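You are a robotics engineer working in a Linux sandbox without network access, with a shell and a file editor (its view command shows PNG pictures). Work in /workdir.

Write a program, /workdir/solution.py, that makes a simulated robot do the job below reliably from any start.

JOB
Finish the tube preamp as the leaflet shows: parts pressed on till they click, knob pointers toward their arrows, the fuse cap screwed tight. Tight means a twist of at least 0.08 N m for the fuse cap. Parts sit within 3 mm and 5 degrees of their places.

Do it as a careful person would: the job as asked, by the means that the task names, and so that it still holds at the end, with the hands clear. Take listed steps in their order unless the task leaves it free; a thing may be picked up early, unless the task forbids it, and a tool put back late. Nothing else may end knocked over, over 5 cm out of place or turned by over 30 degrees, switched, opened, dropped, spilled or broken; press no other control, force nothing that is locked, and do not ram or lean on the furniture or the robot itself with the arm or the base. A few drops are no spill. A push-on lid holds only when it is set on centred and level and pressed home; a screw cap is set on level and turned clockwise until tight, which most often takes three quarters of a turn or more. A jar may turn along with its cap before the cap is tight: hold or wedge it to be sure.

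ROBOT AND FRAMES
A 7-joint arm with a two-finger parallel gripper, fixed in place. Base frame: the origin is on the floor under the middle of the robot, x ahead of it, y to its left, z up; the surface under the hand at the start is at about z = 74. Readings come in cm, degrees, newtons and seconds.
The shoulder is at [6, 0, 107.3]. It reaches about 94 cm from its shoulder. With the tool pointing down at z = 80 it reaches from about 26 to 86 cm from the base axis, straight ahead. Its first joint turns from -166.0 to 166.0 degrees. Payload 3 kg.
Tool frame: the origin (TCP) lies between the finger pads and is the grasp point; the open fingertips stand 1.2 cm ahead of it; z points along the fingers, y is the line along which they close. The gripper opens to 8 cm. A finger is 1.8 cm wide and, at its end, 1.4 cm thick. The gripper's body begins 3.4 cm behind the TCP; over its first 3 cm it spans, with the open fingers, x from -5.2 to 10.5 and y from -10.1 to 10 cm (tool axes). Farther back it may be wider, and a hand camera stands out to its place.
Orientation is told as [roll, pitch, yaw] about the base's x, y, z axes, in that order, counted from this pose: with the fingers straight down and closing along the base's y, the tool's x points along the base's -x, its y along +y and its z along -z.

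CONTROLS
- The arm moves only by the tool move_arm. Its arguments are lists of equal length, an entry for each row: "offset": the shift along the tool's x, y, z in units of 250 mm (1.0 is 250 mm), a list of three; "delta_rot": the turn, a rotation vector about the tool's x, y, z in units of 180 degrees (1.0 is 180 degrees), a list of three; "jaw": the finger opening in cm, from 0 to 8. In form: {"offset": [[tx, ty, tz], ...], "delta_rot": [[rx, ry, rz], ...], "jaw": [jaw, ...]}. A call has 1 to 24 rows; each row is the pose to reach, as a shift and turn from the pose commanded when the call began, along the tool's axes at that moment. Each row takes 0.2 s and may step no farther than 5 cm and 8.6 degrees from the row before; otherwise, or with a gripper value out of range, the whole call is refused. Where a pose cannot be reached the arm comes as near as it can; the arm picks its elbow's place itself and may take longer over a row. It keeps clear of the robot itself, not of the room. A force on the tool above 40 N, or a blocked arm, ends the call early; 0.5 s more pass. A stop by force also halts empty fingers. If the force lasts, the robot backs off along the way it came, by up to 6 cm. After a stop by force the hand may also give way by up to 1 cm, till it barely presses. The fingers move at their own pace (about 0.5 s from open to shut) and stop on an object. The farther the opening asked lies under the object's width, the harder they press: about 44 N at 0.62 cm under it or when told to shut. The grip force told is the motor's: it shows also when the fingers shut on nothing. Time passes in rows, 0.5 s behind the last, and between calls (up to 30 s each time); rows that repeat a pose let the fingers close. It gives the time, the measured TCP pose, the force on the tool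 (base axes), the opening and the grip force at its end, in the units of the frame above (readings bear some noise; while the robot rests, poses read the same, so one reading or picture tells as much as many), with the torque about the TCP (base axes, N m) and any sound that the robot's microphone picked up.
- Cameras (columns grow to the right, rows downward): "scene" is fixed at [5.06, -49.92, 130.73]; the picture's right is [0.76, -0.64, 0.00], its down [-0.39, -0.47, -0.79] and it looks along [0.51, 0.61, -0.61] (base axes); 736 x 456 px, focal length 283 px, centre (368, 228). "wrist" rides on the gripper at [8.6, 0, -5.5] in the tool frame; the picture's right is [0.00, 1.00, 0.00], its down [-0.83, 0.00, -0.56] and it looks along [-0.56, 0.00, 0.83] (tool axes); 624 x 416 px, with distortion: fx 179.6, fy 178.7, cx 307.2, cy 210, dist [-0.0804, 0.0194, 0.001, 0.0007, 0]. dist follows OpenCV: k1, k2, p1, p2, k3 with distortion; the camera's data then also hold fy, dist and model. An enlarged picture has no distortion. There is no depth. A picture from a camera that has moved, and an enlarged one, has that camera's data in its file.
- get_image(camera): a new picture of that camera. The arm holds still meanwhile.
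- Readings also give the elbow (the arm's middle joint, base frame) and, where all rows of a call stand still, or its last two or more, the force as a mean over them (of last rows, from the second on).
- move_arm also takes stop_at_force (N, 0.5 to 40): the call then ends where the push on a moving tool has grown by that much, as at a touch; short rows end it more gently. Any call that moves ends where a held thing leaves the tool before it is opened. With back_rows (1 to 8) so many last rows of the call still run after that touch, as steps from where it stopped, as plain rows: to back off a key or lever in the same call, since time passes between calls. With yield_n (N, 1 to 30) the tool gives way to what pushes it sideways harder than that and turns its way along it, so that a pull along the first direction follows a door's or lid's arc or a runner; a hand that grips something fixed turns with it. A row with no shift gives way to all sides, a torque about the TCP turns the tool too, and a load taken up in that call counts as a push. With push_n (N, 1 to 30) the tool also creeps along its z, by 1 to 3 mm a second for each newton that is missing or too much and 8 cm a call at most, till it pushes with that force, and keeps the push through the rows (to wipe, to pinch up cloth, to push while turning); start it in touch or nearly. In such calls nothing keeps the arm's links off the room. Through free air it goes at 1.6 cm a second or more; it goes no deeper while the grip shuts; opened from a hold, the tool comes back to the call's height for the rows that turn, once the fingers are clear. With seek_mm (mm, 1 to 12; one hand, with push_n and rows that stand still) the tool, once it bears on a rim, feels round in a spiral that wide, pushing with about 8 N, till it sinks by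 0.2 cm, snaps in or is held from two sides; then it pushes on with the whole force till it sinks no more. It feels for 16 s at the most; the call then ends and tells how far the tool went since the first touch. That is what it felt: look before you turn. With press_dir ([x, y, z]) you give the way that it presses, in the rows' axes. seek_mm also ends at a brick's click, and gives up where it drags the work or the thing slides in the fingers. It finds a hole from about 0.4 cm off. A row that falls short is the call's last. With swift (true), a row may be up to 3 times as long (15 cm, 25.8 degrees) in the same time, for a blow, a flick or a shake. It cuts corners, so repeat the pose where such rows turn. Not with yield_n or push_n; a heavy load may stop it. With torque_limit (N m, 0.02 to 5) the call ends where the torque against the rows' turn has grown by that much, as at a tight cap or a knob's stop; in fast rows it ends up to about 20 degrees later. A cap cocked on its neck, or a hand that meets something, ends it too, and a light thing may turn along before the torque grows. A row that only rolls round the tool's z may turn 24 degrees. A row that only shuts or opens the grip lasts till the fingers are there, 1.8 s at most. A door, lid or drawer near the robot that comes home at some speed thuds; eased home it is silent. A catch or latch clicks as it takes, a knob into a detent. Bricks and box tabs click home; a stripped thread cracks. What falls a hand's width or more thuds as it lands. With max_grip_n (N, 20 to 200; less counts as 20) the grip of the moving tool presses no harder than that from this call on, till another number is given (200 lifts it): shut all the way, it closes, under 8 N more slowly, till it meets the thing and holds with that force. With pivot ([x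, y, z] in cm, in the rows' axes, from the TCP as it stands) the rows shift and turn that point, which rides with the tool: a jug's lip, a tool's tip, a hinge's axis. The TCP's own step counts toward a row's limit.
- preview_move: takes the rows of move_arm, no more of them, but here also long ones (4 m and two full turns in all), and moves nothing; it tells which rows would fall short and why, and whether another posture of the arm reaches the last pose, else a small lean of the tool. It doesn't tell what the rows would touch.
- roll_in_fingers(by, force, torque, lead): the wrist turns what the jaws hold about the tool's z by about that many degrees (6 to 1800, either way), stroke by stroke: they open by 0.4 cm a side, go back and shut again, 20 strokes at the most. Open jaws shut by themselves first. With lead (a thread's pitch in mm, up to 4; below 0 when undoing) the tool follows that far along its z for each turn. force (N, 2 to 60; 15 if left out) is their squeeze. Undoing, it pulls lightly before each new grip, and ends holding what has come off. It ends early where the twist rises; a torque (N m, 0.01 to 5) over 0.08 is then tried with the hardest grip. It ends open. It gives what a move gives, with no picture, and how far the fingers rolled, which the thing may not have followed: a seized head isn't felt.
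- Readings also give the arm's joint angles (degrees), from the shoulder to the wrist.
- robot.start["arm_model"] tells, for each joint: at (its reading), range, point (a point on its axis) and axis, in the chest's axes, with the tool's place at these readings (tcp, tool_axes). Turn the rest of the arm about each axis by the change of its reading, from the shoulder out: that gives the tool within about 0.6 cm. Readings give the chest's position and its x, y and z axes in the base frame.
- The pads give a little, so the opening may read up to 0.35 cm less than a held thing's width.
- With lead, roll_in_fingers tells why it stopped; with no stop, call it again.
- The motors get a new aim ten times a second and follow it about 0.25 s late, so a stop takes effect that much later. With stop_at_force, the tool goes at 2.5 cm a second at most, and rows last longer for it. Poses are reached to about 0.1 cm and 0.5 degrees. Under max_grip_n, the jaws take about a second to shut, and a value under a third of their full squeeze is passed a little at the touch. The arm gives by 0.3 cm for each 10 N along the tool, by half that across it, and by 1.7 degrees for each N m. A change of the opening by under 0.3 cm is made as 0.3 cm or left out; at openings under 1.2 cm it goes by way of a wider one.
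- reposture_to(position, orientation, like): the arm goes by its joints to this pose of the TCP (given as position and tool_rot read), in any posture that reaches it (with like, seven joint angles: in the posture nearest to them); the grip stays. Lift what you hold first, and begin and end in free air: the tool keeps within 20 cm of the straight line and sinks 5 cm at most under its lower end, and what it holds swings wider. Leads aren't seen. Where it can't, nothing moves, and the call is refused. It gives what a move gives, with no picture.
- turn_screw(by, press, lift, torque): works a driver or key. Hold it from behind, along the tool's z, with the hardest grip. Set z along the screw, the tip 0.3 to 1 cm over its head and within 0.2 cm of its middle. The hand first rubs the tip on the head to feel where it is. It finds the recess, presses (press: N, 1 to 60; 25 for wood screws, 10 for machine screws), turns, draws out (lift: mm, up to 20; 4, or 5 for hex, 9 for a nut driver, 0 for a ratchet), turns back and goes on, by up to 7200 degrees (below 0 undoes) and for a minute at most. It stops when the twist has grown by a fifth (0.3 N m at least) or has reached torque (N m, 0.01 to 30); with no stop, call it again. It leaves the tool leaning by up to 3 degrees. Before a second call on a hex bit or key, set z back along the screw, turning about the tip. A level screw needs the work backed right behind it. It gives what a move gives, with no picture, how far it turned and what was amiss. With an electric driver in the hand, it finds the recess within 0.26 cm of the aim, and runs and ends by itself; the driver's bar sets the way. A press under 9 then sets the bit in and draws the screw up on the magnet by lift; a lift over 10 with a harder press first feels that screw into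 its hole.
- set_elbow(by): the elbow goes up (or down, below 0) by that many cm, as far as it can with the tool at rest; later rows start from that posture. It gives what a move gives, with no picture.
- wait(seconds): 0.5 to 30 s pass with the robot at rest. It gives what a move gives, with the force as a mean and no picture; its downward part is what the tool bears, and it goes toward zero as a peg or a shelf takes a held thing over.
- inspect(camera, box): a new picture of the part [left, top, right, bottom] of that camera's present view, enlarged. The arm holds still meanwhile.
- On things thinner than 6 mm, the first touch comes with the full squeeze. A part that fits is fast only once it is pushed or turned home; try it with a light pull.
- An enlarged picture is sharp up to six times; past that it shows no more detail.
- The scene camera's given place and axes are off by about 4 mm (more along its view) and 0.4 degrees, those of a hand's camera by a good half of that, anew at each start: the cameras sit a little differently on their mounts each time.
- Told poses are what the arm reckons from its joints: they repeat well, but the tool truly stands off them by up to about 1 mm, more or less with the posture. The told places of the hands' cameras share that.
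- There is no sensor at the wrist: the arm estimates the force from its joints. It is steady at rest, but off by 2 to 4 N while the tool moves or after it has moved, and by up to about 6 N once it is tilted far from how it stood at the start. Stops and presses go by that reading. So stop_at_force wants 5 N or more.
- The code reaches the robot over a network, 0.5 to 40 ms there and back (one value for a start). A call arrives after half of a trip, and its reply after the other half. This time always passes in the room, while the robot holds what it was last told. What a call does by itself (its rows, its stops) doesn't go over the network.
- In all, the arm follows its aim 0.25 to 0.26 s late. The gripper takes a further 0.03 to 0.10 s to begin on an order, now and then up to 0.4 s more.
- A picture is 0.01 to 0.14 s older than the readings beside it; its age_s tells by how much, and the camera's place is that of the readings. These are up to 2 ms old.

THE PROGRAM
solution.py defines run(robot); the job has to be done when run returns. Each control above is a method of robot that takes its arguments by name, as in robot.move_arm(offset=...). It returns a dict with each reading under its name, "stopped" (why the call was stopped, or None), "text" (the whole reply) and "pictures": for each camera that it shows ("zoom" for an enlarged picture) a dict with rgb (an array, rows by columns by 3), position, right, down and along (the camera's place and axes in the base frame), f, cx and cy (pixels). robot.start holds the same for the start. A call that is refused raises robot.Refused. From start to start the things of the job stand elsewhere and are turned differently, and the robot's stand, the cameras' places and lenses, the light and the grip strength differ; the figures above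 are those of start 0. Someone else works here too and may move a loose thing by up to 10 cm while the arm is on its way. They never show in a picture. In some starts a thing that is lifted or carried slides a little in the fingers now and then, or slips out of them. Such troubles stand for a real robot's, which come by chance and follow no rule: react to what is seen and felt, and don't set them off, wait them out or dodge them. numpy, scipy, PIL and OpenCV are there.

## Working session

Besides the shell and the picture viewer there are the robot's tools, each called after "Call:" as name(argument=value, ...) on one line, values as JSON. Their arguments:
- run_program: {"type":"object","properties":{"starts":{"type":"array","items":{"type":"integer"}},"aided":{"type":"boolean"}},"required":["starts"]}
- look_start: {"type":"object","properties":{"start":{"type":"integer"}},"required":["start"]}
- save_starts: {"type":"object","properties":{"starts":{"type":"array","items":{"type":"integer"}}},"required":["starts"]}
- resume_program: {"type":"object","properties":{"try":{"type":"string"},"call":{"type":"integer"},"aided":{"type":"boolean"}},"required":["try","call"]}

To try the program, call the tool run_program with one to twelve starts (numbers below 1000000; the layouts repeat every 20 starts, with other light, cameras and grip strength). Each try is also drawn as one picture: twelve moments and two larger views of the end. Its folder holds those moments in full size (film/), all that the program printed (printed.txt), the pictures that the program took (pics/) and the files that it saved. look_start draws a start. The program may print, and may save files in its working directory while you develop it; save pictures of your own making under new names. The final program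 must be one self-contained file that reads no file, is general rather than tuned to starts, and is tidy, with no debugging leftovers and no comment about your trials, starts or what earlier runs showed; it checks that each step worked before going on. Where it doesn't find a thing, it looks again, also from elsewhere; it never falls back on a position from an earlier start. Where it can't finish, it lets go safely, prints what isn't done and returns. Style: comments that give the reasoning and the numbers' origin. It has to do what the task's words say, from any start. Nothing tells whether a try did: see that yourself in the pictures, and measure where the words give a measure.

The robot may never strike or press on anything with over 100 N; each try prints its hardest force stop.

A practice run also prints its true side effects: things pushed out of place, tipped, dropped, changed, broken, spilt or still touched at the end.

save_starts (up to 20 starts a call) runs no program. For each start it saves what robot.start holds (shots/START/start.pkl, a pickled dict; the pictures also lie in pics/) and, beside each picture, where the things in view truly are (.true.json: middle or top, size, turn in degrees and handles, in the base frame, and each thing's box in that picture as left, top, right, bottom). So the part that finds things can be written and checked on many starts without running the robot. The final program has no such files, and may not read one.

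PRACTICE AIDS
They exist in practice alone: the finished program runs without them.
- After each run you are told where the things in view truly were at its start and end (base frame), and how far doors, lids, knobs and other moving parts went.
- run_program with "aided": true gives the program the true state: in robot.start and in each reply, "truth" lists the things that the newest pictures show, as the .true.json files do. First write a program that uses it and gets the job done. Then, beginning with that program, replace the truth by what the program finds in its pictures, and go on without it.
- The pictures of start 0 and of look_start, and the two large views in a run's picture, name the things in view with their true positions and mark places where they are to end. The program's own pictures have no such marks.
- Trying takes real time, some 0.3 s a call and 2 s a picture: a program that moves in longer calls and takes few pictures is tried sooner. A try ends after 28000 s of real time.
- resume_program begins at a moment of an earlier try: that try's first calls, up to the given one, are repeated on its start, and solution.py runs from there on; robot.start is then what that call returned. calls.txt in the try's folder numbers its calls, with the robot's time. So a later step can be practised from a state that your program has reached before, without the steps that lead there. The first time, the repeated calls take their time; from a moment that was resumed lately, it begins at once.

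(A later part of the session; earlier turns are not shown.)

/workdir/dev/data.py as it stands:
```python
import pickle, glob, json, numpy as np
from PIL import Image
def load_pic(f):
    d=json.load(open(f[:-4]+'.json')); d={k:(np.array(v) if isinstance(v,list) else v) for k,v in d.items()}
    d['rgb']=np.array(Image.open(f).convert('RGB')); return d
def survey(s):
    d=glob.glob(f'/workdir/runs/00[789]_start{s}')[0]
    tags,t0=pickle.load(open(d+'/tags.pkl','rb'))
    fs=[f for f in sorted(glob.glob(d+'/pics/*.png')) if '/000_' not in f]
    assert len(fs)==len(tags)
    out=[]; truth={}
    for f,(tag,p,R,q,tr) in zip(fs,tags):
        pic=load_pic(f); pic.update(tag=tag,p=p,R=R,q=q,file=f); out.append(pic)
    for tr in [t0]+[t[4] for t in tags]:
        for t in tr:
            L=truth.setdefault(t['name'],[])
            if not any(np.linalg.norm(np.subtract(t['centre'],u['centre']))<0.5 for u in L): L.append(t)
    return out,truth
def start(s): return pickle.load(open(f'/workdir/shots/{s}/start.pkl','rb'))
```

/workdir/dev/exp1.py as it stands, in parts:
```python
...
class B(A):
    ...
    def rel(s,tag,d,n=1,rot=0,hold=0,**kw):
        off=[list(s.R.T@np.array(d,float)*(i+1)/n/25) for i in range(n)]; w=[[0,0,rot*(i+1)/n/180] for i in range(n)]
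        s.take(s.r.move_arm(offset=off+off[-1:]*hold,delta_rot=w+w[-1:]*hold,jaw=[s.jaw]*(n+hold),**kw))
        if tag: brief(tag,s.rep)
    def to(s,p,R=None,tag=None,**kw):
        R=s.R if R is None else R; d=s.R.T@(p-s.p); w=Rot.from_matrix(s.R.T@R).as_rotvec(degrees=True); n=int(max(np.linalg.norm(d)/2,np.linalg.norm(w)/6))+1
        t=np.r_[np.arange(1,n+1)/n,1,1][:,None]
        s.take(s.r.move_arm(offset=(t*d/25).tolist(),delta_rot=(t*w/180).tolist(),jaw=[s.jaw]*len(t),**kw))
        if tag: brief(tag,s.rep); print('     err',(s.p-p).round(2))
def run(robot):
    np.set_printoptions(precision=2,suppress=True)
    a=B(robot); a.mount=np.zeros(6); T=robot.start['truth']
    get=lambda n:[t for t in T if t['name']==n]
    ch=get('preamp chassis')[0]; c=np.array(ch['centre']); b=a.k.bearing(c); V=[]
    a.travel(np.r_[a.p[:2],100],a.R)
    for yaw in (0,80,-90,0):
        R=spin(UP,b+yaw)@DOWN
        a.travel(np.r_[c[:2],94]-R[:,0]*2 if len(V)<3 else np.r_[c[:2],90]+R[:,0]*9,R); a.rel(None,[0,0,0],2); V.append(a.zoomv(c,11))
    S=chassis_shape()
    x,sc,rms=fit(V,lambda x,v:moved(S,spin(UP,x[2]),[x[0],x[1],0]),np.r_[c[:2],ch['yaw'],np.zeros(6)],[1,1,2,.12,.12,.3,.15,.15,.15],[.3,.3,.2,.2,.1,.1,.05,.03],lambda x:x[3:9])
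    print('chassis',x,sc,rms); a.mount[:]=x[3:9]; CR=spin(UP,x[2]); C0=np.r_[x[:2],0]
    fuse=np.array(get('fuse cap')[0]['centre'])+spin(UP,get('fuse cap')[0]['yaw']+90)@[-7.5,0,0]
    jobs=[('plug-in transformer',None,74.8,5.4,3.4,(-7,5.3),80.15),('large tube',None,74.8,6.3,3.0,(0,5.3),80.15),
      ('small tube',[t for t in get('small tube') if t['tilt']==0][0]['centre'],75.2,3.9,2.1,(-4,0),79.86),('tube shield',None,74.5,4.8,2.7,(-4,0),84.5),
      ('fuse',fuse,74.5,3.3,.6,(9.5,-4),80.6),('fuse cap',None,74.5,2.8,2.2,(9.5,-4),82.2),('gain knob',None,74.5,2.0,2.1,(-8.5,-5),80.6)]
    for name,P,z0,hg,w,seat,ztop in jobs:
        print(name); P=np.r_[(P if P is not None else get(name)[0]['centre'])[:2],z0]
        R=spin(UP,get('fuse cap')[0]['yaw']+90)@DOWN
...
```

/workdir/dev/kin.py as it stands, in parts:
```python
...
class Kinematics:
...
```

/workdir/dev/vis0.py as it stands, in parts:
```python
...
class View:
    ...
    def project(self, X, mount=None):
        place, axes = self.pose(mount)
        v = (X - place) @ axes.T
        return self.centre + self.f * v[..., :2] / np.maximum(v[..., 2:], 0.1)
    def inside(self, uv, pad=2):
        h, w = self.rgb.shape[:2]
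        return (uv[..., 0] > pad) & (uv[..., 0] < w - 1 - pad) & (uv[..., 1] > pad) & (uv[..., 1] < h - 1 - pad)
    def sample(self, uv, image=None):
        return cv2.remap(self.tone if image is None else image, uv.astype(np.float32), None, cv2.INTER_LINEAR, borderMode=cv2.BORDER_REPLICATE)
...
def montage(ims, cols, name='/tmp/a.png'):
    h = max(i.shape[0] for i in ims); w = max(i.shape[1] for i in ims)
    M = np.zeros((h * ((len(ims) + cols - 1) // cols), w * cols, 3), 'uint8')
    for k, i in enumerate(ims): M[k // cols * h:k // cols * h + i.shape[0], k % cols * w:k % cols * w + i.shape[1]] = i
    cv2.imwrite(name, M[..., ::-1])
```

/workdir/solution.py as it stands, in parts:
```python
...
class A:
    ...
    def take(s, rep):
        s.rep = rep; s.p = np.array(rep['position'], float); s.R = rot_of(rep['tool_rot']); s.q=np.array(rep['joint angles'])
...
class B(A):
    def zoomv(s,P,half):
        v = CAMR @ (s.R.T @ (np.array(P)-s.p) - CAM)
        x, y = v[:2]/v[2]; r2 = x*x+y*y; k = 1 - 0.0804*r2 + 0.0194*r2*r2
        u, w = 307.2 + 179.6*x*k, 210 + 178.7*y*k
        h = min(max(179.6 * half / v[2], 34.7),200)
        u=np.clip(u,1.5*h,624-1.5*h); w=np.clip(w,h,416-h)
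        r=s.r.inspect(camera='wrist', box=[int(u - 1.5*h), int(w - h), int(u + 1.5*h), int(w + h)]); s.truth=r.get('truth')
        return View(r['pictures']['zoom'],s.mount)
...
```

View /tmp/a.png

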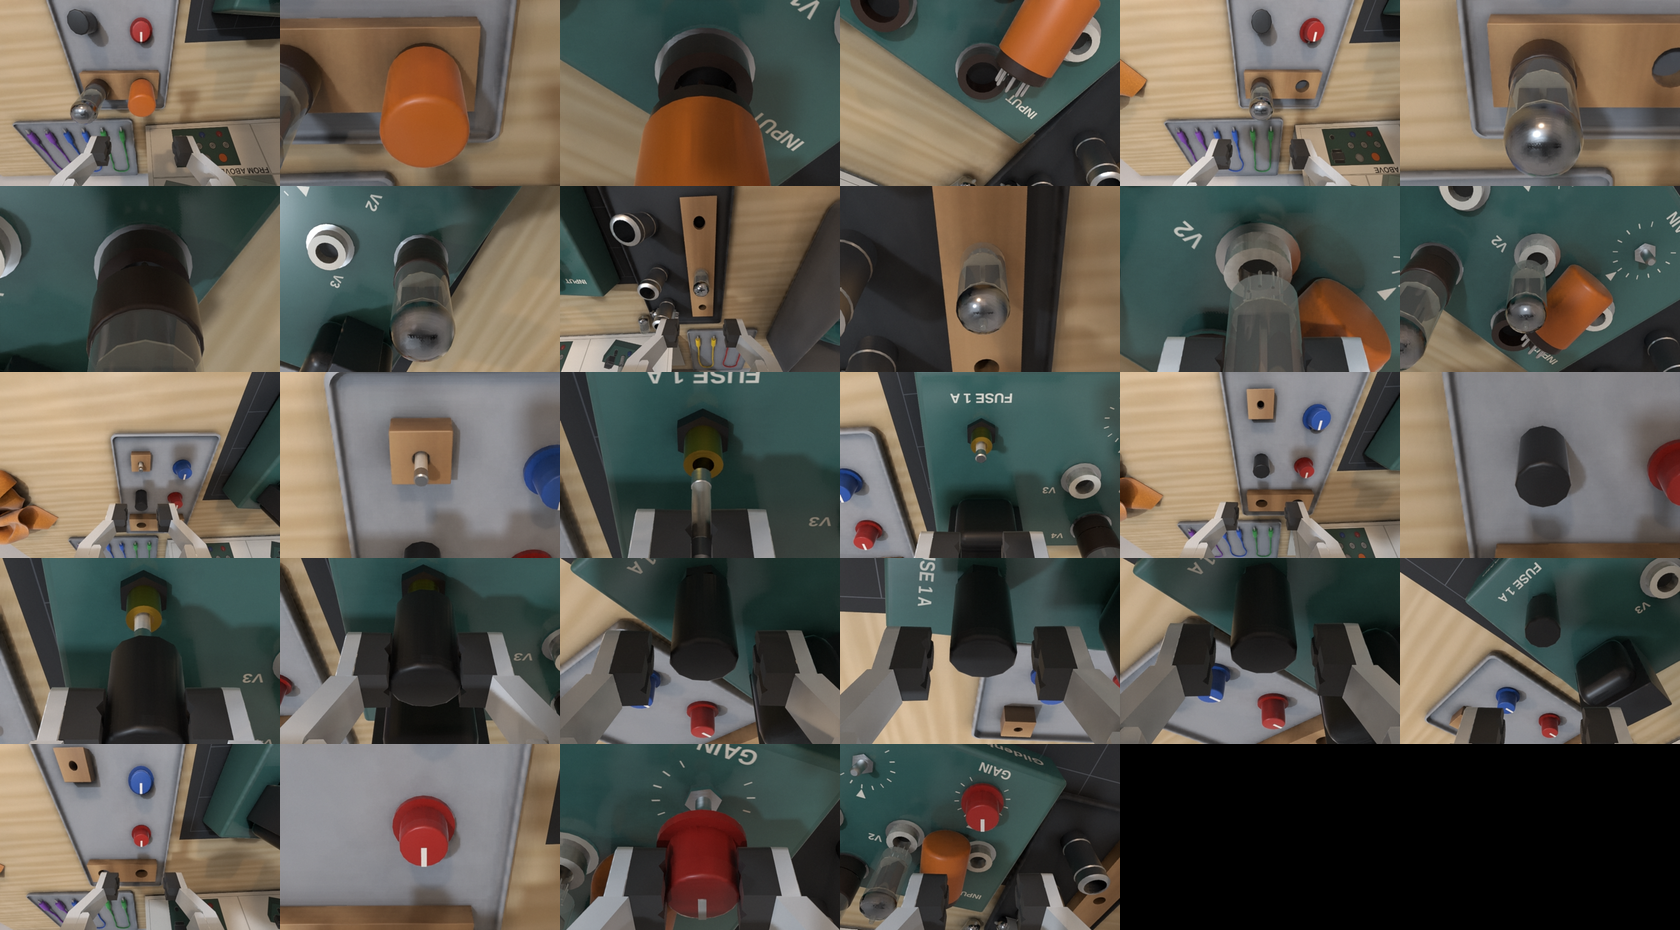

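```bash
cd /workdir
sed -n 20,40p runs/011_start3/calls.txt; tail -28 runs/011_start3/calls.txt | tr '\n' ';'
python3 - <<'E'
s=open('/workdir/dev/exp1.py').read()
head=s[:s.index("def run(robot)")]
body='''
def run(robot):
    np.set_printoptions(precision=3,suppress=True)
    a=B(robot); a.mount=np.zeros(6); a.jaw=0; p0=a.p.copy(); R=a.R.copy(); print(p0)
    def peck(d):
        a.to(p0+[d[0],d[1],0],R); a.to(p0+[d[0],d[1],0],R); s=a.p-p0
        a.rel(None,[0,0,-.6],4,hold=2); print(s,'->',a.p-p0,a.rep['force']); z=a.p[2]-p0[2]
        a.rel(None,[0,0,.6],2); return z
    for dx in (-.2,-.15,-.1,-.05,0,.05,.1,.15): peck((dx,0))
    for dy in (-.2,-.15,-.1,-.05,.05,.1,.15,.2): peck((-.05,dy))
'''
sv=open('/workdir/dev/survey.py').read(); sv=sv[:sv.index('def run(robot)')]
open('/workdir/dev/exphead.py','w').write(''.join(open('/workdir/dev/'+f).read() for f in ['kin.py','vis0.py','sor0.py'])+sv+head)
open('/workdir/solution.py','w').write(open('/workdir/dev/exphead.py').read()+body)
E
```

```text
20 28.2 s move_arm
21 29.4 s move_arm
22 31.9 s move_arm
23 34.1 s move_arm
24 36.0 s move_arm
25 37.2 s move_arm
26 37.2 s inspect
27 39.4 s move_arm
28 41.5 s move_arm
29 43.7 s move_arm
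30 45.8 s move_arm
31 48.0 s move_arm
32 50.1 s move_arm
33 52.1 s move_arm
34 53.2 s move_arm
35 55.1 s move_arm
36 57.2 s move_arm
37 59.0 s move_arm
38 59.0 s inspect
39 59.8 s move_arm
40 62.1 s move_arm
115 213.3 s inspect;116 242.7 s roll_in_fingers;117 242.7 s inspect;118 277.5 s roll_in_fingers;119 277.6 s inspect;120 278.7 s move_arm;121 280.5 s move_arm;122 280.5 s inspect;123 281.5 s move_arm;124 283.5 s move_arm;125 285.6 s move_arm;126 285.6 s inspect;127 286.8 s move_arm;128 286.9 s inspect;129 288.6 s move_arm;130 289.8 s move_arm;131 292.7 s move_arm;132 295.3 s move_arm;133 297.4 s move_arm;134 298.6 s move_arm;135 298.6 s inspect;136 300.8 s move_arm;137 302.9 s move_arm;138 305.1 s move_arm;139 307.2 s move_arm;140 309.0 s move_arm;141 310.7 s move_arm;142 310.8 s inspect;
```

Call:
resume_program(try="011_start3", call=25, aided=true)

```text
start 3: the program ran to its end; ended at 117 s after 64 calls; force stops 0; side effects: pa transformer is still touched; picture: runs/012_start3/film.png
truly, at the start (base frame, cm): preamp chassis middle [55.7, 9.7, 78.9], turned -95.0 degrees; small tube middle [72.5, 29.0, 75.5], turned 170.0 degrees; small tube middle [63.5, 36.5, 77.8], turned -90.0 degrees; small tube middle [76.4, 23.2, 75.1], turned -101.0 degrees; tube shield middle [56.5, 29.8, 77.2], turned -90.0 degrees; tube shield middle [63.5, 29.8, 77.2], turned -90.0 degrees; tube shield middle [70.3, 29.8, 77.2], turned -89.0 degrees; large tube middle [71.6, -19.9, 78.9], turned -92.0 degrees; plug-in transformer middle [71.8, -13.3, 77.9], turned -92.0 degrees; gain knob middle [64.3, -13.1, 75.5], turned -92.0 degrees; level knob middle [57.3, -12.9, 75.5], turned -92.0 degrees; fuse cap middle [63.1, -19.6, 76.1], turned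 -92.0 degrees; fittings tray middle [64.2, -16.2, 74.9], turned -92.0 degrees
truly, at the end (base frame, cm): preamp chassis middle [55.7, 9.7, 78.9], turned -95.0 degrees; small tube middle [72.5, 29.0, 75.5], turned 170.0 degrees; small tube middle [63.5, 36.5, 77.8], turned -90.0 degrees; small tube middle [76.4, 23.2, 75.1], turned -101.0 degrees; tube shield middle [56.5, 29.8, 77.2], turned -90.0 degrees; tube shield middle [63.5, 29.8, 77.2], turned -90.0 degrees; tube shield middle [70.3, 29.8, 77.2], turned -89.0 degrees; plug-in transformer middle [61.7, 16.4, 83.6], turned -55.0 degrees; tube tray middle [64.0, 33.0, 74.9], turned -90.0 degrees; preamp leaflet middle [90.4, 8.5, 87.3], turned -88.0 degrees; yellow plug middle [83.7, 35.0, 75.1], turned -90.0 degrees; yellow plug middle [83.7, 39.0, 75.1], turned -90.0 degrees; fittings tray middle [64.2, -16.3, 74.9], turned -92.0 degrees; red plug middle [83.7, 43.0, 75.1], turned -90.0 degrees; red plug middle [83.7, 47.0, 75.1], turned -90.0 degrees; yellow patch lead middle [93.4, 37.0, 74.8]
[61.72 16.2  85.88]
[-0.2  -0.04 -0.03] -> [-0.24 -0.02 -0.57] [-0.2, 1.1, 0.1]
[-0.11 -0.01  0.04] -> [-0.14 -0.01 -0.41] [-3.2, 0.5, 2.9]
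[-0.09  0.02 -0.03] -> [-0.12  0.02 -0.41] [-3.0, -1.3, 4.8]
[-0.06 -0.05  0.07] -> [-0.05 -0.06 -0.31] [-2.0, 0.6, 4.7]
[0.01 0.   0.  ] -> [ 0.05  0.01 -0.31] [-2.8, 0.0, 5.8]
[0.03 0.04 0.01] -> [ 0.01 -0.01 -0.32] [-3.4, -0.8, 5.7]
[0.13 0.03 0.02] -> [ 0.15  0.05 -0.32] [-3.6, -0.5, 4.9]
[ 0.18 -0.01 -0.03] -> [ 0.21 -0.02 -0.32] [-3.7, -1.8, 7.7]
[-0.05 -0.16 -0.04] -> [-0.02 -0.16 -0.31] [-3.0, 0.3, 6.3]
[-0.01 -0.19  0.  ] -> [-0.09 -0.06 -0.35] [-4.7, 2.6, 4.9]
[-0.08 -0.1   0.03] -> [-0.06 -0.09 -0.32] [-2.7, 0.0, 5.0]
[-0.01 -0.03  0.  ] -> [-0.08  0.01 -0.67] [-4.0, 0.4, 2.6]
[-0.06 -0.01 -0.03] -> [-0.12  0.01 -0.39] [-2.8, 0.6, 5.0]
[ 0.02  0.1  -0.05] -> [ 0.01  0.09 -0.31] [-3.4, -0.7, 7.5]
[-0.01  0.14 -0.07] -> [-0.03  0.12 -0.31] [-4.3, -0.2, 7.6]
[-0.03  0.16  0.01] -> [-0.04  0.27 -0.33] [-1.1, -0.1, 5.2]
```

```bash
cd /workdir; cat dev/exphead.py - > solution.py <<'E'
def run(robot):
    np.set_printoptions(precision=2,suppress=True)
    a=B(robot); a.mount=np.zeros(6); a.jaw=0; p0=a.p+[-.18,0,0]; R=a.R.copy(); print(p0)
    def peck(d,mm):
        a.to(p0+[d[0],d[1],-.1],R); a.to(p0+[d[0],d[1],-.1],R); s=a.p-p0; t=a.rep['time_s']
        a.rel(None,[0,0,0],3,push_n=8,seek_mm=mm); print(mm,s,'->',a.p-p0,a.rep['force'],round(a.rep['time_s']-t,1),(a.rep['stopped'] or '')[:50],a.rep.get('heard'))
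        a.rel(None,[0,0,p0[2]-a.p[2]],4)
    for mm in (2,4):
      for ang in range(0,360,60):
        peck(.17*np.array([np.cos(np.radians(ang)),np.sin(np.radians(ang))]),mm)
    a.to(p0,R); a.rel('seek',[0,0,0],3,push_n=12,seek_mm=4)
    for F in (20,24,27,30):
        a.rel(f'push{F}',[0,0,0],8,push_n=F); print(a.rep['tool_rot'])
        if 'snap' in a.rep['text']: break
    else:
        for i in range(3):
            a.rel('more',[0,0,-.15],4,hold=3)
            if 'snap' in a.rep['text']: break
    print(a.rep.keys())
E
```

```text
(no output)
```

Call:
resume_program(try="011_start3", call=25, aided=true)

```text
start 3: the program ran to its end; ended at 180 s after 53 calls; force stops 0; side effects: pa transformer is still touched; picture: runs/013_start3/film.png
truly, at the start (base frame, cm): preamp chassis middle [55.7, 9.7, 78.9], turned -95.0 degrees; small tube middle [72.5, 29.0, 75.5], turned 170.0 degrees; small tube middle [63.5, 36.5, 77.8], turned -90.0 degrees; small tube middle [76.4, 23.2, 75.1], turned -101.0 degrees; tube shield middle [56.5, 29.8, 77.2], turned -90.0 degrees; tube shield middle [63.5, 29.8, 77.2], turned -90.0 degrees; tube shield middle [70.3, 29.8, 77.2], turned -89.0 degrees; large tube middle [71.6, -19.9, 78.9], turned -92.0 degrees; plug-in transformer middle [71.8, -13.3, 77.9], turned -92.0 degrees; gain knob middle [64.3, -13.1, 75.5], turned -92.0 degrees; level knob middle [57.3, -12.9, 75.5], turned -92.0 degrees; fuse cap middle [63.1, -19.6, 76.1], turned -92.0 degrees; fittings tray middle [64.2, -16.2, 74.9], turned -92.0 degrees
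truly, at the end (base frame, cm): preamp chassis middle [55.7, 9.7, 78.9], turned -95.0 degrees; small tube middle [72.5, 29.0, 75.5], turned 170.0 degrees; small tube middle [63.5, 36.5, 77.8], turned -90.0 degrees; small tube middle [76.4, 23.2, 75.1], turned -101.0 degrees; tube shield middle [56.5, 29.8, 77.2], turned -90.0 degrees; tube shield middle [63.5, 29.8, 77.2], turned -90.0 degrees; tube shield middle [70.3, 29.8, 77.2], turned -89.0 degrees; plug-in transformer middle [61.5, 16.2, 82.2], turned -52.0 degrees; tube tray middle [64.0, 33.0, 74.9], turned -90.0 degrees; preamp leaflet middle [90.4, 8.5, 87.3], turned -88.0 degrees; yellow plug middle [83.7, 35.0, 75.1], turned -90.0 degrees; yellow plug middle [83.7, 39.0, 75.1], turned -90.0 degrees; fittings tray middle [64.2, -16.3, 74.9], turned -92.0 degrees; red plug middle [83.7, 43.0, 75.1], turned -90.0 degrees; red plug middle [83.7, 47.0, 75.1], turned -90.0 degrees; yellow patch lead middle [93.4, 37.0, 74.8]
[61.54 16.2  85.88]
2 [ 0.15 -0.03 -0.1 ] -> [-0.02  0.08 -1.25] [-1.1, 0.7, 0.5] 5.2 stopped in row 3: it sank and bears again, or is h None
2 [ 0.04  0.13 -0.1 ] -> [-0.02  0.   -1.25] [-1.7, 1.5, 1.7] 4.7 stopped in row 3: it sank and bears again, or is h None
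2 [-0.07  0.08 -0.09] -> [-0.06  0.06 -1.27] [-0.2, 0.7, 1.6] 5.0 stopped in row 3: it sank and bears again, or is h None
2 [-0.17  0.01 -0.17] -> [-0.03  0.07 -1.28] [-1.5, -0.7, 1.2] 4.0 stopped in row 3: it sank and bears again, or is h None
2 [-0.12 -0.22 -0.05] -> [ 0.    0.05 -1.28] [-1.0, 1.2, -0.5] 3.8 stopped in row 3: it sank and bears again, or is h None
2 [ 0.12 -0.22 -0.07] -> [ 0.02  0.1  -1.28] [-1.1, -0.8, 1.0] 6.0 stopped in row 3: it sank and bears again, or is h None
4 [ 0.25 -0.03 -0.09] -> [ 0.04  0.12 -1.29] [-1.4, -0.9, 0.2] 5.3 stopped in row 3: it sank and bears again, or is h None
4 [ 0.07  0.09 -0.12] -> [-0.08  0.07 -1.31] [3.4, 3.6, 6.0] 17.8  None
4 [-0.07  0.09 -0.13] -> [-0.12 -0.1  -1.27] [-0.1, 0.9, 2.6] 4.5 stopped in row 3: it sank and bears again, or is h None
4 [-0.18  0.06 -0.11] -> [-0.19 -0.07 -1.29] [-3.4, 1.9, 2.8] 4.8 stopped in row 3: it sank and bears again, or is h None
4 [ 0.   -0.15 -0.11] -> [-0.27 -0.12 -1.36] [1.9, 0.0, 6.2] 17.9  None
4 [ 0.09 -0.06 -0.1 ] -> [-0.21 -0.09 -1.29] [-2.2, 0.2, 2.6] 6.1 stopped in row 3: it sank and bears again, or is h None
  seek 173.0 [61.31, 16.05, 84.6] F [0.7, 0.3, 4.0] Tz 0.08 w 3.37 36.8 stopped in row 3: it sank and bears again, or is held from two sides; the commanded pose is now the measured one ['mean force: [-2.67, 0.34, 6.22]', 'the tool went since the first touch: [-0.2, -0.11, -0.86]', 'stopped in row 3: it sank and bears again, or is held from two sides; the commanded pose is now the measured one']
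  push20 175.2 [61.36, 16.1, 84.49] F [-6.0, -0.5, 18.9] Tz 0.12 w 3.37 37.4  ['mean force: [-5.49, -0.43, 17.2]']
[0.2, -0.1, 34.6]
  push24 177.3 [61.38, 16.1, 84.44] F [-6.3, 0.2, 22.6] Tz 0.11 w 3.37 37.4  ['mean force: [-6.32, 0.11, 22.08]']
[0.2, -0.3, 34.6]
  push27 179.5 [61.5, 16.23, 84.36] F [-3.1, 2.8, 24.6] Tz 0.05 w 3.37 36.9  ['mean force: [-4.58, 2.91, 24.78]', 'heard: snap']
[0.0, -0.6, 34.5]
dict_keys(['stopped', 'text', 'time_s', 'position', 'tool_rot', 'force', 'mean force', 'ft_torque', 'gripper_width', 'grip_force', 'joint angles', 'elbow', "joints allow a turn about the tool's z of", 'chest position', 'chest axes', 'heard', 'truth', 'pictures'])
```

```bash
cd /workdir; cat runs/013_start3/printed.txt | cut -c1-400
```

```text
[61.54 16.2  85.88]
2 [ 0.15 -0.03 -0.1 ] -> [-0.02  0.08 -1.25] [-1.1, 0.7, 0.5] 5.2 stopped in row 3: it sank and bears again, or is h None
2 [ 0.04  0.13 -0.1 ] -> [-0.02  0.   -1.25] [-1.7, 1.5, 1.7] 4.7 stopped in row 3: it sank and bears again, or is h None
2 [-0.07  0.08 -0.09] -> [-0.06  0.06 -1.27] [-0.2, 0.7, 1.6] 5.0 stopped in row 3: it sank and bears again, or is h None
2 [-0.17  0.01 -0.17] -> [-0.03  0.07 -1.28] [-1.5, -0.7, 1.2] 4.0 stopped in row 3: it sank and bears again, or is h None
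2 [-0.12 -0.22 -0.05] -> [ 0.    0.05 -1.28] [-1.0, 1.2, -0.5] 3.8 stopped in row 3: it sank and bears again, or is h None
2 [ 0.12 -0.22 -0.07] -> [ 0.02  0.1  -1.28] [-1.1, -0.8, 1.0] 6.0 stopped in row 3: it sank and bears again, or is h None
4 [ 0.25 -0.03 -0.09] -> [ 0.04  0.12 -1.29] [-1.4, -0.9, 0.2] 5.3 stopped in row 3: it sank and bears again, or is h None
4 [ 0.07  0.09 -0.12] -> [-0.08  0.07 -1.31] [3.4, 3.6, 6.0] 17.8  None
4 [-0.07  0.09 -0.13] -> [-0.12 -0.1  -1.27] [-0.1, 0.9, 2.6] 4.5 stopped in row 3: it sank and bears again, or is h None
4 [-0.18  0.06 -0.11] -> [-0.19 -0.07 -1.29] [-3.4, 1.9, 2.8] 4.8 stopped in row 3: it sank and bears again, or is h None
4 [ 0.   -0.15 -0.11] -> [-0.27 -0.12 -1.36] [1.9, 0.0, 6.2] 17.9  None
4 [ 0.09 -0.06 -0.1 ] -> [-0.21 -0.09 -1.29] [-2.2, 0.2, 2.6] 6.1 stopped in row 3: it sank and bears again, or is h None
  seek 173.0 [61.31, 16.05, 84.6] F [0.7, 0.3, 4.0] Tz 0.08 w 3.37 36.8 stopped in row 3: it sank and bears again, or is held from two sides; the commanded pose is now the measured one ['mean force: [-2.67, 0.34, 6.22]', 'the tool went since the first touch: [-0.2, -0.11, -0.86]', 'stopped in row 3: it sank and bears again, or is held from two sides; the commanded pose is now the measured one']
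  push20 175.2 [61.36, 16.1, 84.49] F [-6.0, -0.5, 18.9] Tz 0.12 w 3.37 37.4  ['mean force: [-5.49, -0.43, 17.2]']
[0.2, -0.1, 34.6]
  push24 177.3 [61.38, 16.1, 84.44] F [-6.3, 0.2, 22.6] Tz 0.11 w 3.37 37.4  ['mean force: [-6.32, 0.11, 22.08]']
[0.2, -0.3, 34.6]
  push27 179.5 [61.5, 16.23, 84.36] F [-3.1, 2.8, 24.6] Tz 0.05 w 3.37 36.9  ['mean force: [-4.58, 2.91, 24.78]', 'heard: snap']
[0.0, -0.6, 34.5]
dict_keys(['stopped', 'text', 'time_s', 'position', 'tool_rot', 'force', 'mean force', 'ft_torque', 'gripper_width', 'grip_force', 'joint angles', 'elbow', "joints allow a turn about the tool's z of", 'chest position', 'chest axes', 'heard', 'truth', 'pictures'])
```

```bash
cd /workdir
grep -n -E " (101\.5|130\.8|230\.8|219\.7) s" runs/010_start3/calls.txt;  cat dev/exphead.py - > solution.py <<'E'
def run(robot):
    np.set_printoptions(precision=2,suppress=True)
    a=B(robot); a.mount=np.zeros(6); a.jaw=0; p0=a.p+[0.03,.07,0]; R=a.R.copy(); print(p0)
    def peck(d,mm):
        a.to(p0+[d[0],d[1],-.1],R); a.to(p0+[d[0],d[1],-.1],R); s=a.p-p0; t=a.rep['time_s']
        a.rel(None,[0,0,-.7],4,hold=2); z=a.p[2]-p0[2]
        if z>-.6: a.rel(None,[0,0,0],3,push_n=8,seek_mm=mm)
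        print(mm,s,round(z,2),'->',a.p-p0,a.rep['force'],round(a.rep['time_s']-t,1),(a.rep['stopped'] or '')[17:50],a.rep.get('heard'))
        a.rel(None,[0,0,p0[2]-a.p[2]],4)
    for mm,r in ((2,.15),(3,.22),(4,.3)):
      for ang in range(0,360,60):
        peck(r*np.array([np.cos(np.radians(ang)),np.sin(np.radians(ang))]),mm)
E
```

```text
70:70 101.5 s move_arm
71:71 101.5 s inspect
92:92 130.8 s move_arm
93:93 130.8 s inspect
154:154 219.7 s move_arm
155:155 219.7 s inspect
160:160 230.8 s move_arm
```

Call:
resume_program(try="010_start3", call=70, aided=true)

```text
start 3: the program ran to its end; ended at 245 s after 85 calls; force stops 0; side effects: pa tube1 is still touched; picture: runs/014_start3/film.png
truly, at the start (base frame, cm): preamp chassis middle [55.7, 9.7, 78.9], turned -95.0 degrees; small tube middle [72.5, 29.0, 75.5], turned 170.0 degrees; small tube middle [63.5, 36.5, 77.8], turned -90.0 degrees; small tube middle [76.4, 23.2, 75.1], turned -101.0 degrees; tube shield middle [56.5, 29.8, 77.2], turned -90.0 degrees; tube shield middle [63.5, 29.8, 77.2], turned -90.0 degrees; tube shield middle [70.3, 29.8, 77.2], turned -89.0 degrees; large tube middle [71.6, -19.9, 78.9], turned -92.0 degrees; plug-in transformer middle [71.8, -13.3, 77.9], turned -92.0 degrees; gain knob middle [64.3, -13.1, 75.5], turned -92.0 degrees; level knob middle [57.3, -12.9, 75.5], turned -92.0 degrees; fuse cap middle [63.1, -19.6, 76.1], turned -92.0 degrees; fittings tray middle [64.2, -16.2, 74.9], turned -92.0 degrees
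truly, at the end (base frame, cm): preamp chassis middle [55.7, 9.7, 78.9], turned -95.0 degrees; fuse middle [55.6, -19.4, 76.1], turned -92.0 degrees; small tube middle [72.5, 29.0, 75.6], turned 170.0 degrees; small tube middle [56.1, 13.7, 83.0], turned -93.0 degrees; small tube middle [76.4, 23.2, 75.1], turned -101.0 degrees; tube shield middle [56.5, 29.8, 77.2], turned -90.0 degrees; tube shield middle [63.5, 29.8, 77.2], turned -90.0 degrees; tube shield middle [70.3, 29.8, 77.2], turned -89.0 degrees; large tube middle [61.1, 9.2, 83.2], turned -95.0 degrees; plug-in transformer middle [61.5, 16.2, 82.3], turned -95.0 degrees; level knob middle [57.3, -12.8, 75.5], turned -92.0 degrees; fuse cap middle [63.1, -19.6, 76.1], turned -92.0 degrees; tube tray middle [64.0, 33.0, 74.9], turned -90.0 degrees; fittings tray middle [64.2, -16.2, 74.9], turned -92.0 degrees; preamp leaflet middle [90.4, 8.5, 87.3], turned -88.0 degrees; yellow plug middle [83.7, 35.0, 75.1], turned -90.0 degrees
[56.03 13.64 84.08]
2 [ 0.19  0.01 -0.11] -0.82 -> [ 0.11  0.03 -0.82] [-3.7, 1.1, 0.1] 1.7  None
2 [ 0.06  0.11 -0.14] -0.85 -> [ 0.    0.09 -0.85] [-0.4, -0.3, 1.3] 1.8  None
2 [-0.09  0.11 -0.14] -0.72 -> [-0.03  0.08 -0.72] [0.7, 0.6, 0.3] 1.7  None
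2 [-0.14  0.   -0.1 ] -0.72 -> [-0.04  0.04 -0.72] [0.4, 0.1, 0.5] 1.8  None
2 [-0.09 -0.16 -0.07] -0.47 -> [-0.01 -0.03 -1.01] [-1.1, 0.8, 1.4] 4.1  it sank and bears again, or is h None
2 [ 0.04 -0.17 -0.14] -0.46 -> [ 0.06 -0.02 -1.02] [-2.5, 1.0, 1.8] 4.7  it sank and bears again, or is h None
3 [ 0.25  0.01 -0.06] -0.46 -> [ 0.07  0.05 -1.  ] [-0.9, 0.1, -0.7] 4.8  it sank and bears again, or is h None
3 [ 0.13  0.18 -0.05] -0.74 -> [ 0.09  0.12 -0.74] [-3.0, -1.9, 1.1] 1.8  None
3 [-0.14  0.23 -0.06] -0.46 -> [ 0.    0.12 -1.01] [-2.4, -0.1, 3.5] 4.5  it sank and bears again, or is h None
3 [-0.26  0.   -0.16] -0.47 -> [-0.01  0.06 -1.  ] [-1.6, 0.4, 1.3] 4.2  it sank and bears again, or is h None
3 [-0.09 -0.19 -0.08] -0.46 -> [-0.03  0.09 -1.03] [-1.3, -0.3, 1.2] 5.1  it sank and bears again, or is h None
3 [ 0.12 -0.15 -0.07] -0.47 -> [ 0.04  0.03 -1.03] [-0.7, -0.6, 1.0] 5.0  it sank and bears again, or is h None
4 [ 0.33  0.04 -0.16] -0.45 -> [ 0.03  0.1  -1.03] [-1.1, 0.1, 0.6] 6.2  it sank and bears again, or is h None
4 [ 0.17  0.27 -0.04] -0.46 -> [-0.03  0.11 -1.02] [-0.4, -1.1, 2.0] 5.8  it sank and bears again, or is h None
4 [-0.13  0.24 -0.09] -0.46 -> [ 0.03  0.06 -1.03] [-0.7, -0.9, 0.8] 5.8  it sank and bears again, or is h None
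4 [-0.35  0.03 -0.07] -0.46 -> [-0.04  0.04 -1.03] [-0.7, 0.1, 3.3] 5.5  it sank and bears again, or is h None
4 [-0.15 -0.27 -0.07] -0.47 -> [-0.01  0.02 -1.01] [-2.8, -0.3, 1.9] 6.8  it sank and bears again, or is h None
4 [ 0.23 -0.18 -0.11] -0.46 -> [ 0.    0.06 -1.04] [-2.0, 0.7, 1.6] 6.9  it sank and bears again, or is h None
```

```bash
cd /workdir; cat dev/exphead.py - > solution.py <<'E'
def run(robot):
    np.set_printoptions(precision=2,suppress=True)
    a=B(robot); a.mount=np.zeros(6); a.jaw=0
    a.rel('relax',[0,0,.05],2)
    for rot in (20,-40):
        a.rel('turn',[0,0,0],6,rot=rot,hold=2); a.zoomv(a.p,3); print(a.rep['tool_rot'],[t for t in a.truth if t['name']=='gain knob'])
    a.rel('pull',[0,0,.25],3,hold=3); a.zoomv(a.p,3); print(a.rep['tool_rot'],[t for t in a.truth if t['name']=='gain knob'])
    a.rel('back',[0,0,-.25],3,hold=3)
    a.jaw=3.2; a.rel('open',[0,0,0],3); a.rel('up',[0,0,5],3);  a.zoomv(a.p,5); print([t for t in a.truth if t['name']=='gain knob'])
E
```

```text
(no output)
```

Call:
resume_program(try="010_start3", call=160, aided=true)

```text
start 3: the program ran to its end; ended at 266 s after 11 calls; force stops 1, the hardest at 40 N; side effects: pa shield0 is still touched; picture: runs/015_start3/film.png
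truly, at the start (base frame, cm): preamp chassis middle [55.7, 9.7, 78.9], turned -95.0 degrees; small tube middle [72.5, 29.0, 75.5], turned 170.0 degrees; small tube middle [63.5, 36.5, 77.8], turned -90.0 degrees; small tube middle [76.4, 23.2, 75.1], turned -101.0 degrees; tube shield middle [56.5, 29.8, 77.2], turned -90.0 degrees; tube shield middle [63.5, 29.8, 77.2], turned -90.0 degrees; tube shield middle [70.3, 29.8, 77.2], turned -89.0 degrees; large tube middle [71.6, -19.9, 78.9], turned -92.0 degrees; plug-in transformer middle [71.8, -13.3, 77.9], turned -92.0 degrees; gain knob middle [64.3, -13.1, 75.5], turned -92.0 degrees; level knob middle [57.3, -12.9, 75.5], turned -92.0 degrees; fuse cap middle [63.1, -19.6, 76.1], turned -92.0 degrees; fittings tray middle [64.2, -16.2, 74.9], turned -92.0 degrees
truly, at the end (base frame, cm): preamp chassis middle [55.6, 9.6, 78.9], turned -95.0 degrees; fuse middle [50.9, 0.5, 80.4], turned -150.0 degrees; small tube middle [72.5, 29.0, 75.6], turned 170.0 degrees; small tube middle [55.9, 13.5, 82.0], turned -95.0 degrees; small tube middle [76.4, 23.2, 75.1], turned -101.0 degrees; tube shield middle [55.4, 13.1, 84.8], turned -126.0 degrees; tube shield middle [63.5, 29.8, 77.2], turned -90.0 degrees; tube shield middle [70.3, 29.8, 77.2], turned -89.0 degrees; large tube middle [61.0, 9.2, 83.2], turned -94.0 degrees; plug-in transformer middle [61.4, 16.1, 82.3], turned -93.0 degrees; level knob middle [57.2, -12.8, 75.5], turned -92.0 degrees; fuse cap middle [55.1, -16.3, 76.1], turned -177.0 degrees; tube tray middle [64.0, 33.0, 74.9], turned -90.0 degrees; yellow plug middle [83.7, 35.0, 75.1], turned -90.0 degrees; preamp leaflet middle [90.4, 8.5, 87.3], turned -88.0 degrees; yellow plug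 middle [83.7, 39.0, 75.1], turned -90.0 degrees
  relax 255.4 [57.82, 17.31, 81.0] F [-5.4, -3.4, 24.4] Tz 0.04 w 0.0 21.2  ['stops so far: 1, the hardest at 40 N']
  turn 257.5 [58.11, 17.72, 81.03] F [1.4, 3.7, 20.7] Tz 0.49 w 0.0 21.1  ['mean force: [1.57, 3.84, 20.53]', 'stops so far: 1, the hardest at 40 N']
[-0.4, -0.9, -44.9] []
  turn 259.7 [58.32, 17.92, 80.98] F [7.5, 12.0, 18.5] Tz -0.86 w 0.0 21.2  ['mean force: [7.2, 12.07, 18.32]', 'stops so far: 1, the hardest at 40 N']
[-1.2, -0.7, -7.2] []
  pull 261.5 [58.31, 17.9, 80.99] F [12.3, 12.9, 12.0] Tz -0.71 w 0.0 21.3  ['mean force: [12.14, 12.93, 11.97]', 'stops so far: 1, the hardest at 40 N']
[-1.0, -0.5, -6.8] []
  back 263.3 [58.31, 17.89, 80.99] F [8.0, 10.7, 19.5] Tz -0.68 w 0.0 20.5  ['mean force: [8.15, 10.74, 19.34]', 'stops so far: 1, the hardest at 40 N']
  open 265.3 [58.36, 18.0, 81.2] F [0.0, 1.9, 3.2] Tz 0.04 w 3.18 0.0  ['mean force: [-0.07, 1.62, 2.9]', 'heard: pop, pop', 'stops so far: 1, the hardest at 40 N']
  up 266.4 [57.73, 17.23, 84.9] F [-2.2, 0.3, 0.3] Tz -0.11 w 3.2 0.1  ['stops so far: 1, the hardest at 40 N']
[]
```

```bash
cd /workdir; cat dev/exphead.py - > solution.py <<'E'
def run(robot):
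    np.set_printoptions(precision=2,suppress=True)
    a=B(robot); a.mount=np.zeros(6); a.jaw=3.5
    for T in (.12,.16,.2,.25,.3,.4,.55):
        a.take(robot.roll_in_fingers(by=200,force=20,torque=T,lead=1.25)); r=a.rep; print(T,r['text'].split('\n')[-4:],r.get('heard'),r['position']); a.zoomv(a.p,3); print('   ',[(t['yaw'],t['foot_top_z']) for t in a.truth if t['name']=='fuse cap'])
        if r.get('heard'): break
E
```

```text
(no output)
```

Call:
resume_program(try="011_start3", call=118, aided=true)

```text
start 3: the program ran to its end; ended at 210 s after 14 calls; force stops 3, the hardest at 42 N; side effects: pa fuse is still touched; picture: runs/016_start3/film.png
truly, at the start (base frame, cm): preamp chassis middle [55.7, 9.7, 78.9], turned -95.0 degrees; small tube middle [72.5, 29.0, 75.5], turned 170.0 degrees; small tube middle [63.5, 36.5, 77.8], turned -90.0 degrees; small tube middle [76.4, 23.2, 75.1], turned -101.0 degrees; tube shield middle [56.5, 29.8, 77.2], turned -90.0 degrees; tube shield middle [63.5, 29.8, 77.2], turned -90.0 degrees; tube shield middle [70.3, 29.8, 77.2], turned -89.0 degrees; large tube middle [71.6, -19.9, 78.9], turned -92.0 degrees; plug-in transformer middle [71.8, -13.3, 77.9], turned -92.0 degrees; gain knob middle [64.3, -13.1, 75.5], turned -92.0 degrees; level knob middle [57.3, -12.9, 75.5], turned -92.0 degrees; fuse cap middle [63.1, -19.6, 76.1], turned -92.0 degrees; fittings tray middle [64.2, -16.2, 74.9], turned -92.0 degrees
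truly, at the end (base frame, cm): preamp chassis middle [55.7, 9.7, 78.9], turned -95.0 degrees; fuse middle [50.6, 0.9, 82.2], turned -95.0 degrees; small tube middle [72.5, 29.0, 75.5], turned 170.0 degrees; small tube middle [56.7, 14.0, 82.5], turned -47.0 degrees; small tube middle [76.4, 23.2, 75.1], turned -101.0 degrees; tube shield middle [56.5, 29.8, 77.2], turned -90.0 degrees; tube shield middle [63.5, 29.8, 77.2], turned -90.0 degrees; tube shield middle [70.3, 29.8, 77.2], turned -89.0 degrees; large tube middle [61.1, 9.2, 83.2], turned -155.0 degrees; plug-in transformer middle [57.6, 17.1, 80.8], turned 105.0 degrees; gain knob middle [64.3, -12.8, 75.5], turned -93.0 degrees; level knob middle [57.3, -12.5, 75.5], turned -93.0 degrees; fuse cap middle [63.0, -19.4, 76.1], turned -93.0 degrees; fittings tray middle [64.2, -16.0, 74.9], turned -93.0 degrees; tube tray middle [64.0, 33.0, 74.9], turned -90.0 degrees; green plug middle [83.7, -18.0, 75.1], turned -90.0 degrees
0.12 ['stops so far: 3, the hardest at 42 N', 'fingers rolled: 0.0', 'strokes: 0', 'stopped: the jaws are shut, and hold nothing'] None [50.8, 1.09, 85.01]
    []
0.16 ['stops so far: 3, the hardest at 42 N', 'fingers rolled: 0.0', 'strokes: 0', 'stopped: the jaws are shut, and hold nothing'] None [50.8, 1.09, 85.01]
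    []
0.2 ['stops so far: 3, the hardest at 42 N', 'fingers rolled: 0.0', 'strokes: 0', 'stopped: the jaws are shut, and hold nothing'] None [50.8, 1.09, 85.01]
    []
0.25 ['stops so far: 3, the hardest at 42 N', 'fingers rolled: 0.0', 'strokes: 0', 'stopped: the jaws are shut, and hold nothing'] None [50.8, 1.09, 85.01]
    []
0.3 ['stops so far: 3, the hardest at 42 N', 'fingers rolled: 0.0', 'strokes: 0', 'stopped: the jaws are shut, and hold nothing'] None [50.8, 1.09, 85.01]
    []
0.4 ['stops so far: 3, the hardest at 42 N', 'fingers rolled: 0.0', 'strokes: 0', 'stopped: the jaws are shut, and hold nothing'] None [50.8, 1.09, 85.01]
    []
0.55 ['stops so far: 3, the hardest at 42 N', 'fingers rolled: 0.0', 'strokes: 0', 'stopped: the jaws are shut, and hold nothing'] None [50.8, 1.09, 85.01]
    []
```

```bash
cd /workdir; for d in 014 015 016; do cat runs/${d}_start3/printed.txt | cut -c1-260; done
```

```text
[56.03 13.64 84.08]
2 [ 0.19  0.01 -0.11] -0.82 -> [ 0.11  0.03 -0.82] [-3.7, 1.1, 0.1] 1.7  None
2 [ 0.06  0.11 -0.14] -0.85 -> [ 0.    0.09 -0.85] [-0.4, -0.3, 1.3] 1.8  None
2 [-0.09  0.11 -0.14] -0.72 -> [-0.03  0.08 -0.72] [0.7, 0.6, 0.3] 1.7  None
2 [-0.14  0.   -0.1 ] -0.72 -> [-0.04  0.04 -0.72] [0.4, 0.1, 0.5] 1.8  None
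2 [-0.09 -0.16 -0.07] -0.47 -> [-0.01 -0.03 -1.01] [-1.1, 0.8, 1.4] 4.1  it sank and bears again, or is h None
2 [ 0.04 -0.17 -0.14] -0.46 -> [ 0.06 -0.02 -1.02] [-2.5, 1.0, 1.8] 4.7  it sank and bears again, or is h None
3 [ 0.25  0.01 -0.06] -0.46 -> [ 0.07  0.05 -1.  ] [-0.9, 0.1, -0.7] 4.8  it sank and bears again, or is h None
3 [ 0.13  0.18 -0.05] -0.74 -> [ 0.09  0.12 -0.74] [-3.0, -1.9, 1.1] 1.8  None
3 [-0.14  0.23 -0.06] -0.46 -> [ 0.    0.12 -1.01] [-2.4, -0.1, 3.5] 4.5  it sank and bears again, or is h None
3 [-0.26  0.   -0.16] -0.47 -> [-0.01  0.06 -1.  ] [-1.6, 0.4, 1.3] 4.2  it sank and bears again, or is h None
3 [-0.09 -0.19 -0.08] -0.46 -> [-0.03  0.09 -1.03] [-1.3, -0.3, 1.2] 5.1  it sank and bears again, or is h None
3 [ 0.12 -0.15 -0.07] -0.47 -> [ 0.04  0.03 -1.03] [-0.7, -0.6, 1.0] 5.0  it sank and bears again, or is h None
4 [ 0.33  0.04 -0.16] -0.45 -> [ 0.03  0.1  -1.03] [-1.1, 0.1, 0.6] 6.2  it sank and bears again, or is h None
4 [ 0.17  0.27 -0.04] -0.46 -> [-0.03  0.11 -1.02] [-0.4, -1.1, 2.0] 5.8  it sank and bears again, or is h None
4 [-0.13  0.24 -0.09] -0.46 -> [ 0.03  0.06 -1.03] [-0.7, -0.9, 0.8] 5.8  it sank and bears again, or is h None
4 [-0.35  0.03 -0.07] -0.46 -> [-0.04  0.04 -1.03] [-0.7, 0.1, 3.3] 5.5  it sank and bears again, or is h None
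4 [-0.15 -0.27 -0.07] -0.47 -> [-0.01  0.02 -1.01] [-2.8, -0.3, 1.9] 6.8  it sank and bears again, or is h None
4 [ 0.23 -0.18 -0.11] -0.46 -> [ 0.    0.06 -1.04] [-2.0, 0.7, 1.6] 6.9  it sank and bears again, or is h None
  relax 255.4 [57.82, 17.31, 81.0] F [-5.4, -3.4, 24.4] Tz 0.04 w 0.0 21.2  ['stops so far: 1, the hardest at 40 N']
  turn 257.5 [58.11, 17.72, 81.03] F [1.4, 3.7, 20.7] Tz 0.49 w 0.0 21.1  ['mean force: [1.57, 3.84, 20.53]', 'stops so far: 1, the hardest at 40 N']
[-0.4, -0.9, -44.9] []
  turn 259.7 [58.32, 17.92, 80.98] F [7.5, 12.0, 18.5] Tz -0.86 w 0.0 21.2  ['mean force: [7.2, 12.07, 18.32]', 'stops so far: 1, the hardest at 40 N']
[-1.2, -0.7, -7.2] []
  pull 261.5 [58.31, 17.9, 80.99] F [12.3, 12.9, 12.0] Tz -0.71 w 0.0 21.3  ['mean force: [12.14, 12.93, 11.97]', 'stops so far: 1, the hardest at 40 N']
[-1.0, -0.5, -6.8] []
  back 263.3 [58.31, 17.89, 80.99] F [8.0, 10.7, 19.5] Tz -0.68 w 0.0 20.5  ['mean force: [8.15, 10.74, 19.34]', 'stops so far: 1, the hardest at 40 N']
  open 265.3 [58.36, 18.0, 81.2] F [0.0, 1.9, 3.2] Tz 0.04 w 3.18 0.0  ['mean force: [-0.07, 1.62, 2.9]', 'heard: pop, pop', 'stops so far: 1, the hardest at 40 N']
  up 266.4 [57.73, 17.23, 84.9] F [-2.2, 0.3, 0.3] Tz -0.11 w 3.2 0.1  ['stops so far: 1, the hardest at 40 N']
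[]
0.12 ['stops so far: 3, the hardest at 42 N', 'fingers rolled: 0.0', 'strokes: 0', 'stopped: the jaws are shut, and hold nothing'] None [50.8, 1.09, 85.01]
    []
0.16 ['stops so far: 3, the hardest at 42 N', 'fingers rolled: 0.0', 'strokes: 0', 'stopped: the jaws are shut, and hold nothing'] None [50.8, 1.09, 85.01]
    []
0.2 ['stops so far: 3, the hardest at 42 N', 'fingers rolled: 0.0', 'strokes: 0', 'stopped: the jaws are shut, and hold nothing'] None [50.8, 1.09, 85.01]
    []
0.25 ['stops so far: 3, the hardest at 42 N', 'fingers rolled: 0.0', 'strokes: 0', 'stopped: the jaws are shut, and hold nothing'] None [50.8, 1.09, 85.01]
    []
0.3 ['stops so far: 3, the hardest at 42 N', 'fingers rolled: 0.0', 'strokes: 0', 'stopped: the jaws are shut, and hold nothing'] None [50.8, 1.09, 85.01]
    []
0.4 ['stops so far: 3, the hardest at 42 N', 'fingers rolled: 0.0', 'strokes: 0', 'stopped: the jaws are shut, and hold nothing'] None [50.8, 1.09, 85.01]
    []
0.55 ['stops so far: 3, the hardest at 42 N', 'fingers rolled: 0.0', 'strokes: 0', 'stopped: the jaws are shut, and hold nothing'] None [50.8, 1.09, 85.01]
    []
```

```bash
cd /workdir
cat > /tmp/t1.py <<'E'
import sys; sys.path.insert(0,'/workdir/dev')
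from data import *
exec(open('/workdir/dev/kin.py').read()); exec(open('/workdir/dev/vis0.py').read())
s=start(0); print(s.keys()); print({k:(v if k!='rgb' else 0) for k,v in s['pictures']['wrist'].items()}); 
k=Kinematics(s); print(k.point.round(1),k.axis.round(2),k.low,k.high,k.tcp)
ims=[]
for i in range(20):
    s=start(i); p=s['pictures']['scene']; v=View(p,np.zeros(6))
    X,Y=np.meshgrid(np.arange(110,0,-.5),np.arange(100,-100,-.5),indexing='ij')
    P=np.dstack([X,Y,0*X+78.8]); uv=v.project(P); im=v.sample(uv,p['rgb'])*v.inside(uv)[...,None]
    ims.append((255*(im/255)**.7).astype('uint8'))
montage(ims,4)
E
python3 /tmp/t1.py
```

```text
dict_keys(['stopped', 'text', 'time_s', 'position', 'tool_rot', 'force', 'ft_torque', 'gripper_width', 'grip_force', 'joint angles', 'elbow', 'chest position', 'chest axes', 'pictures', 'arm_model'])
{'position': array([ 38.76,  -6.75, 106.51]), 'right': array([5.9e-03, 1.0e+00, 9.0e-04]), 'down': array([ 0.8252, -0.0055,  0.5649]), 'along': array([ 0.5648, -0.0025, -0.8252]), 'f': 179.6, 'cx': 307.2, 'cy': 210.0, 'fy': 178.7, 'dist': array([-0.0804,  0.0194,  0.001 ,  0.0007,  0.    ]), 'model': 'radial', 'age_s': 0.026, 'rgb': 0}
[[  6.   -0.  107.3]
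 [  6.   -0.  107.3]
 [ -3.7   1.  137.4]
 [  4.1  -0.3 139.9]
 [ 38.6  -5.6 121.8]
 [ 38.6  -5.6 121.8]
 [ 47.3  -6.8 111.1]] [[ 0.    0.    1.  ]
 [ 0.1   0.99  0.  ]
 [-0.3   0.03  0.95]
 [ 0.16  0.99  0.02]
 [ 0.76 -0.11 -0.64]
 [ 0.15  0.99  0.  ]
 [ 0.    0.   -1.  ]] [-164.  -99. -164.    6. -164.  -33. -209.] [164.  99. 164. 174. 164. 179. 119.] [ 47.297288  -6.808936 101.14    ]
```

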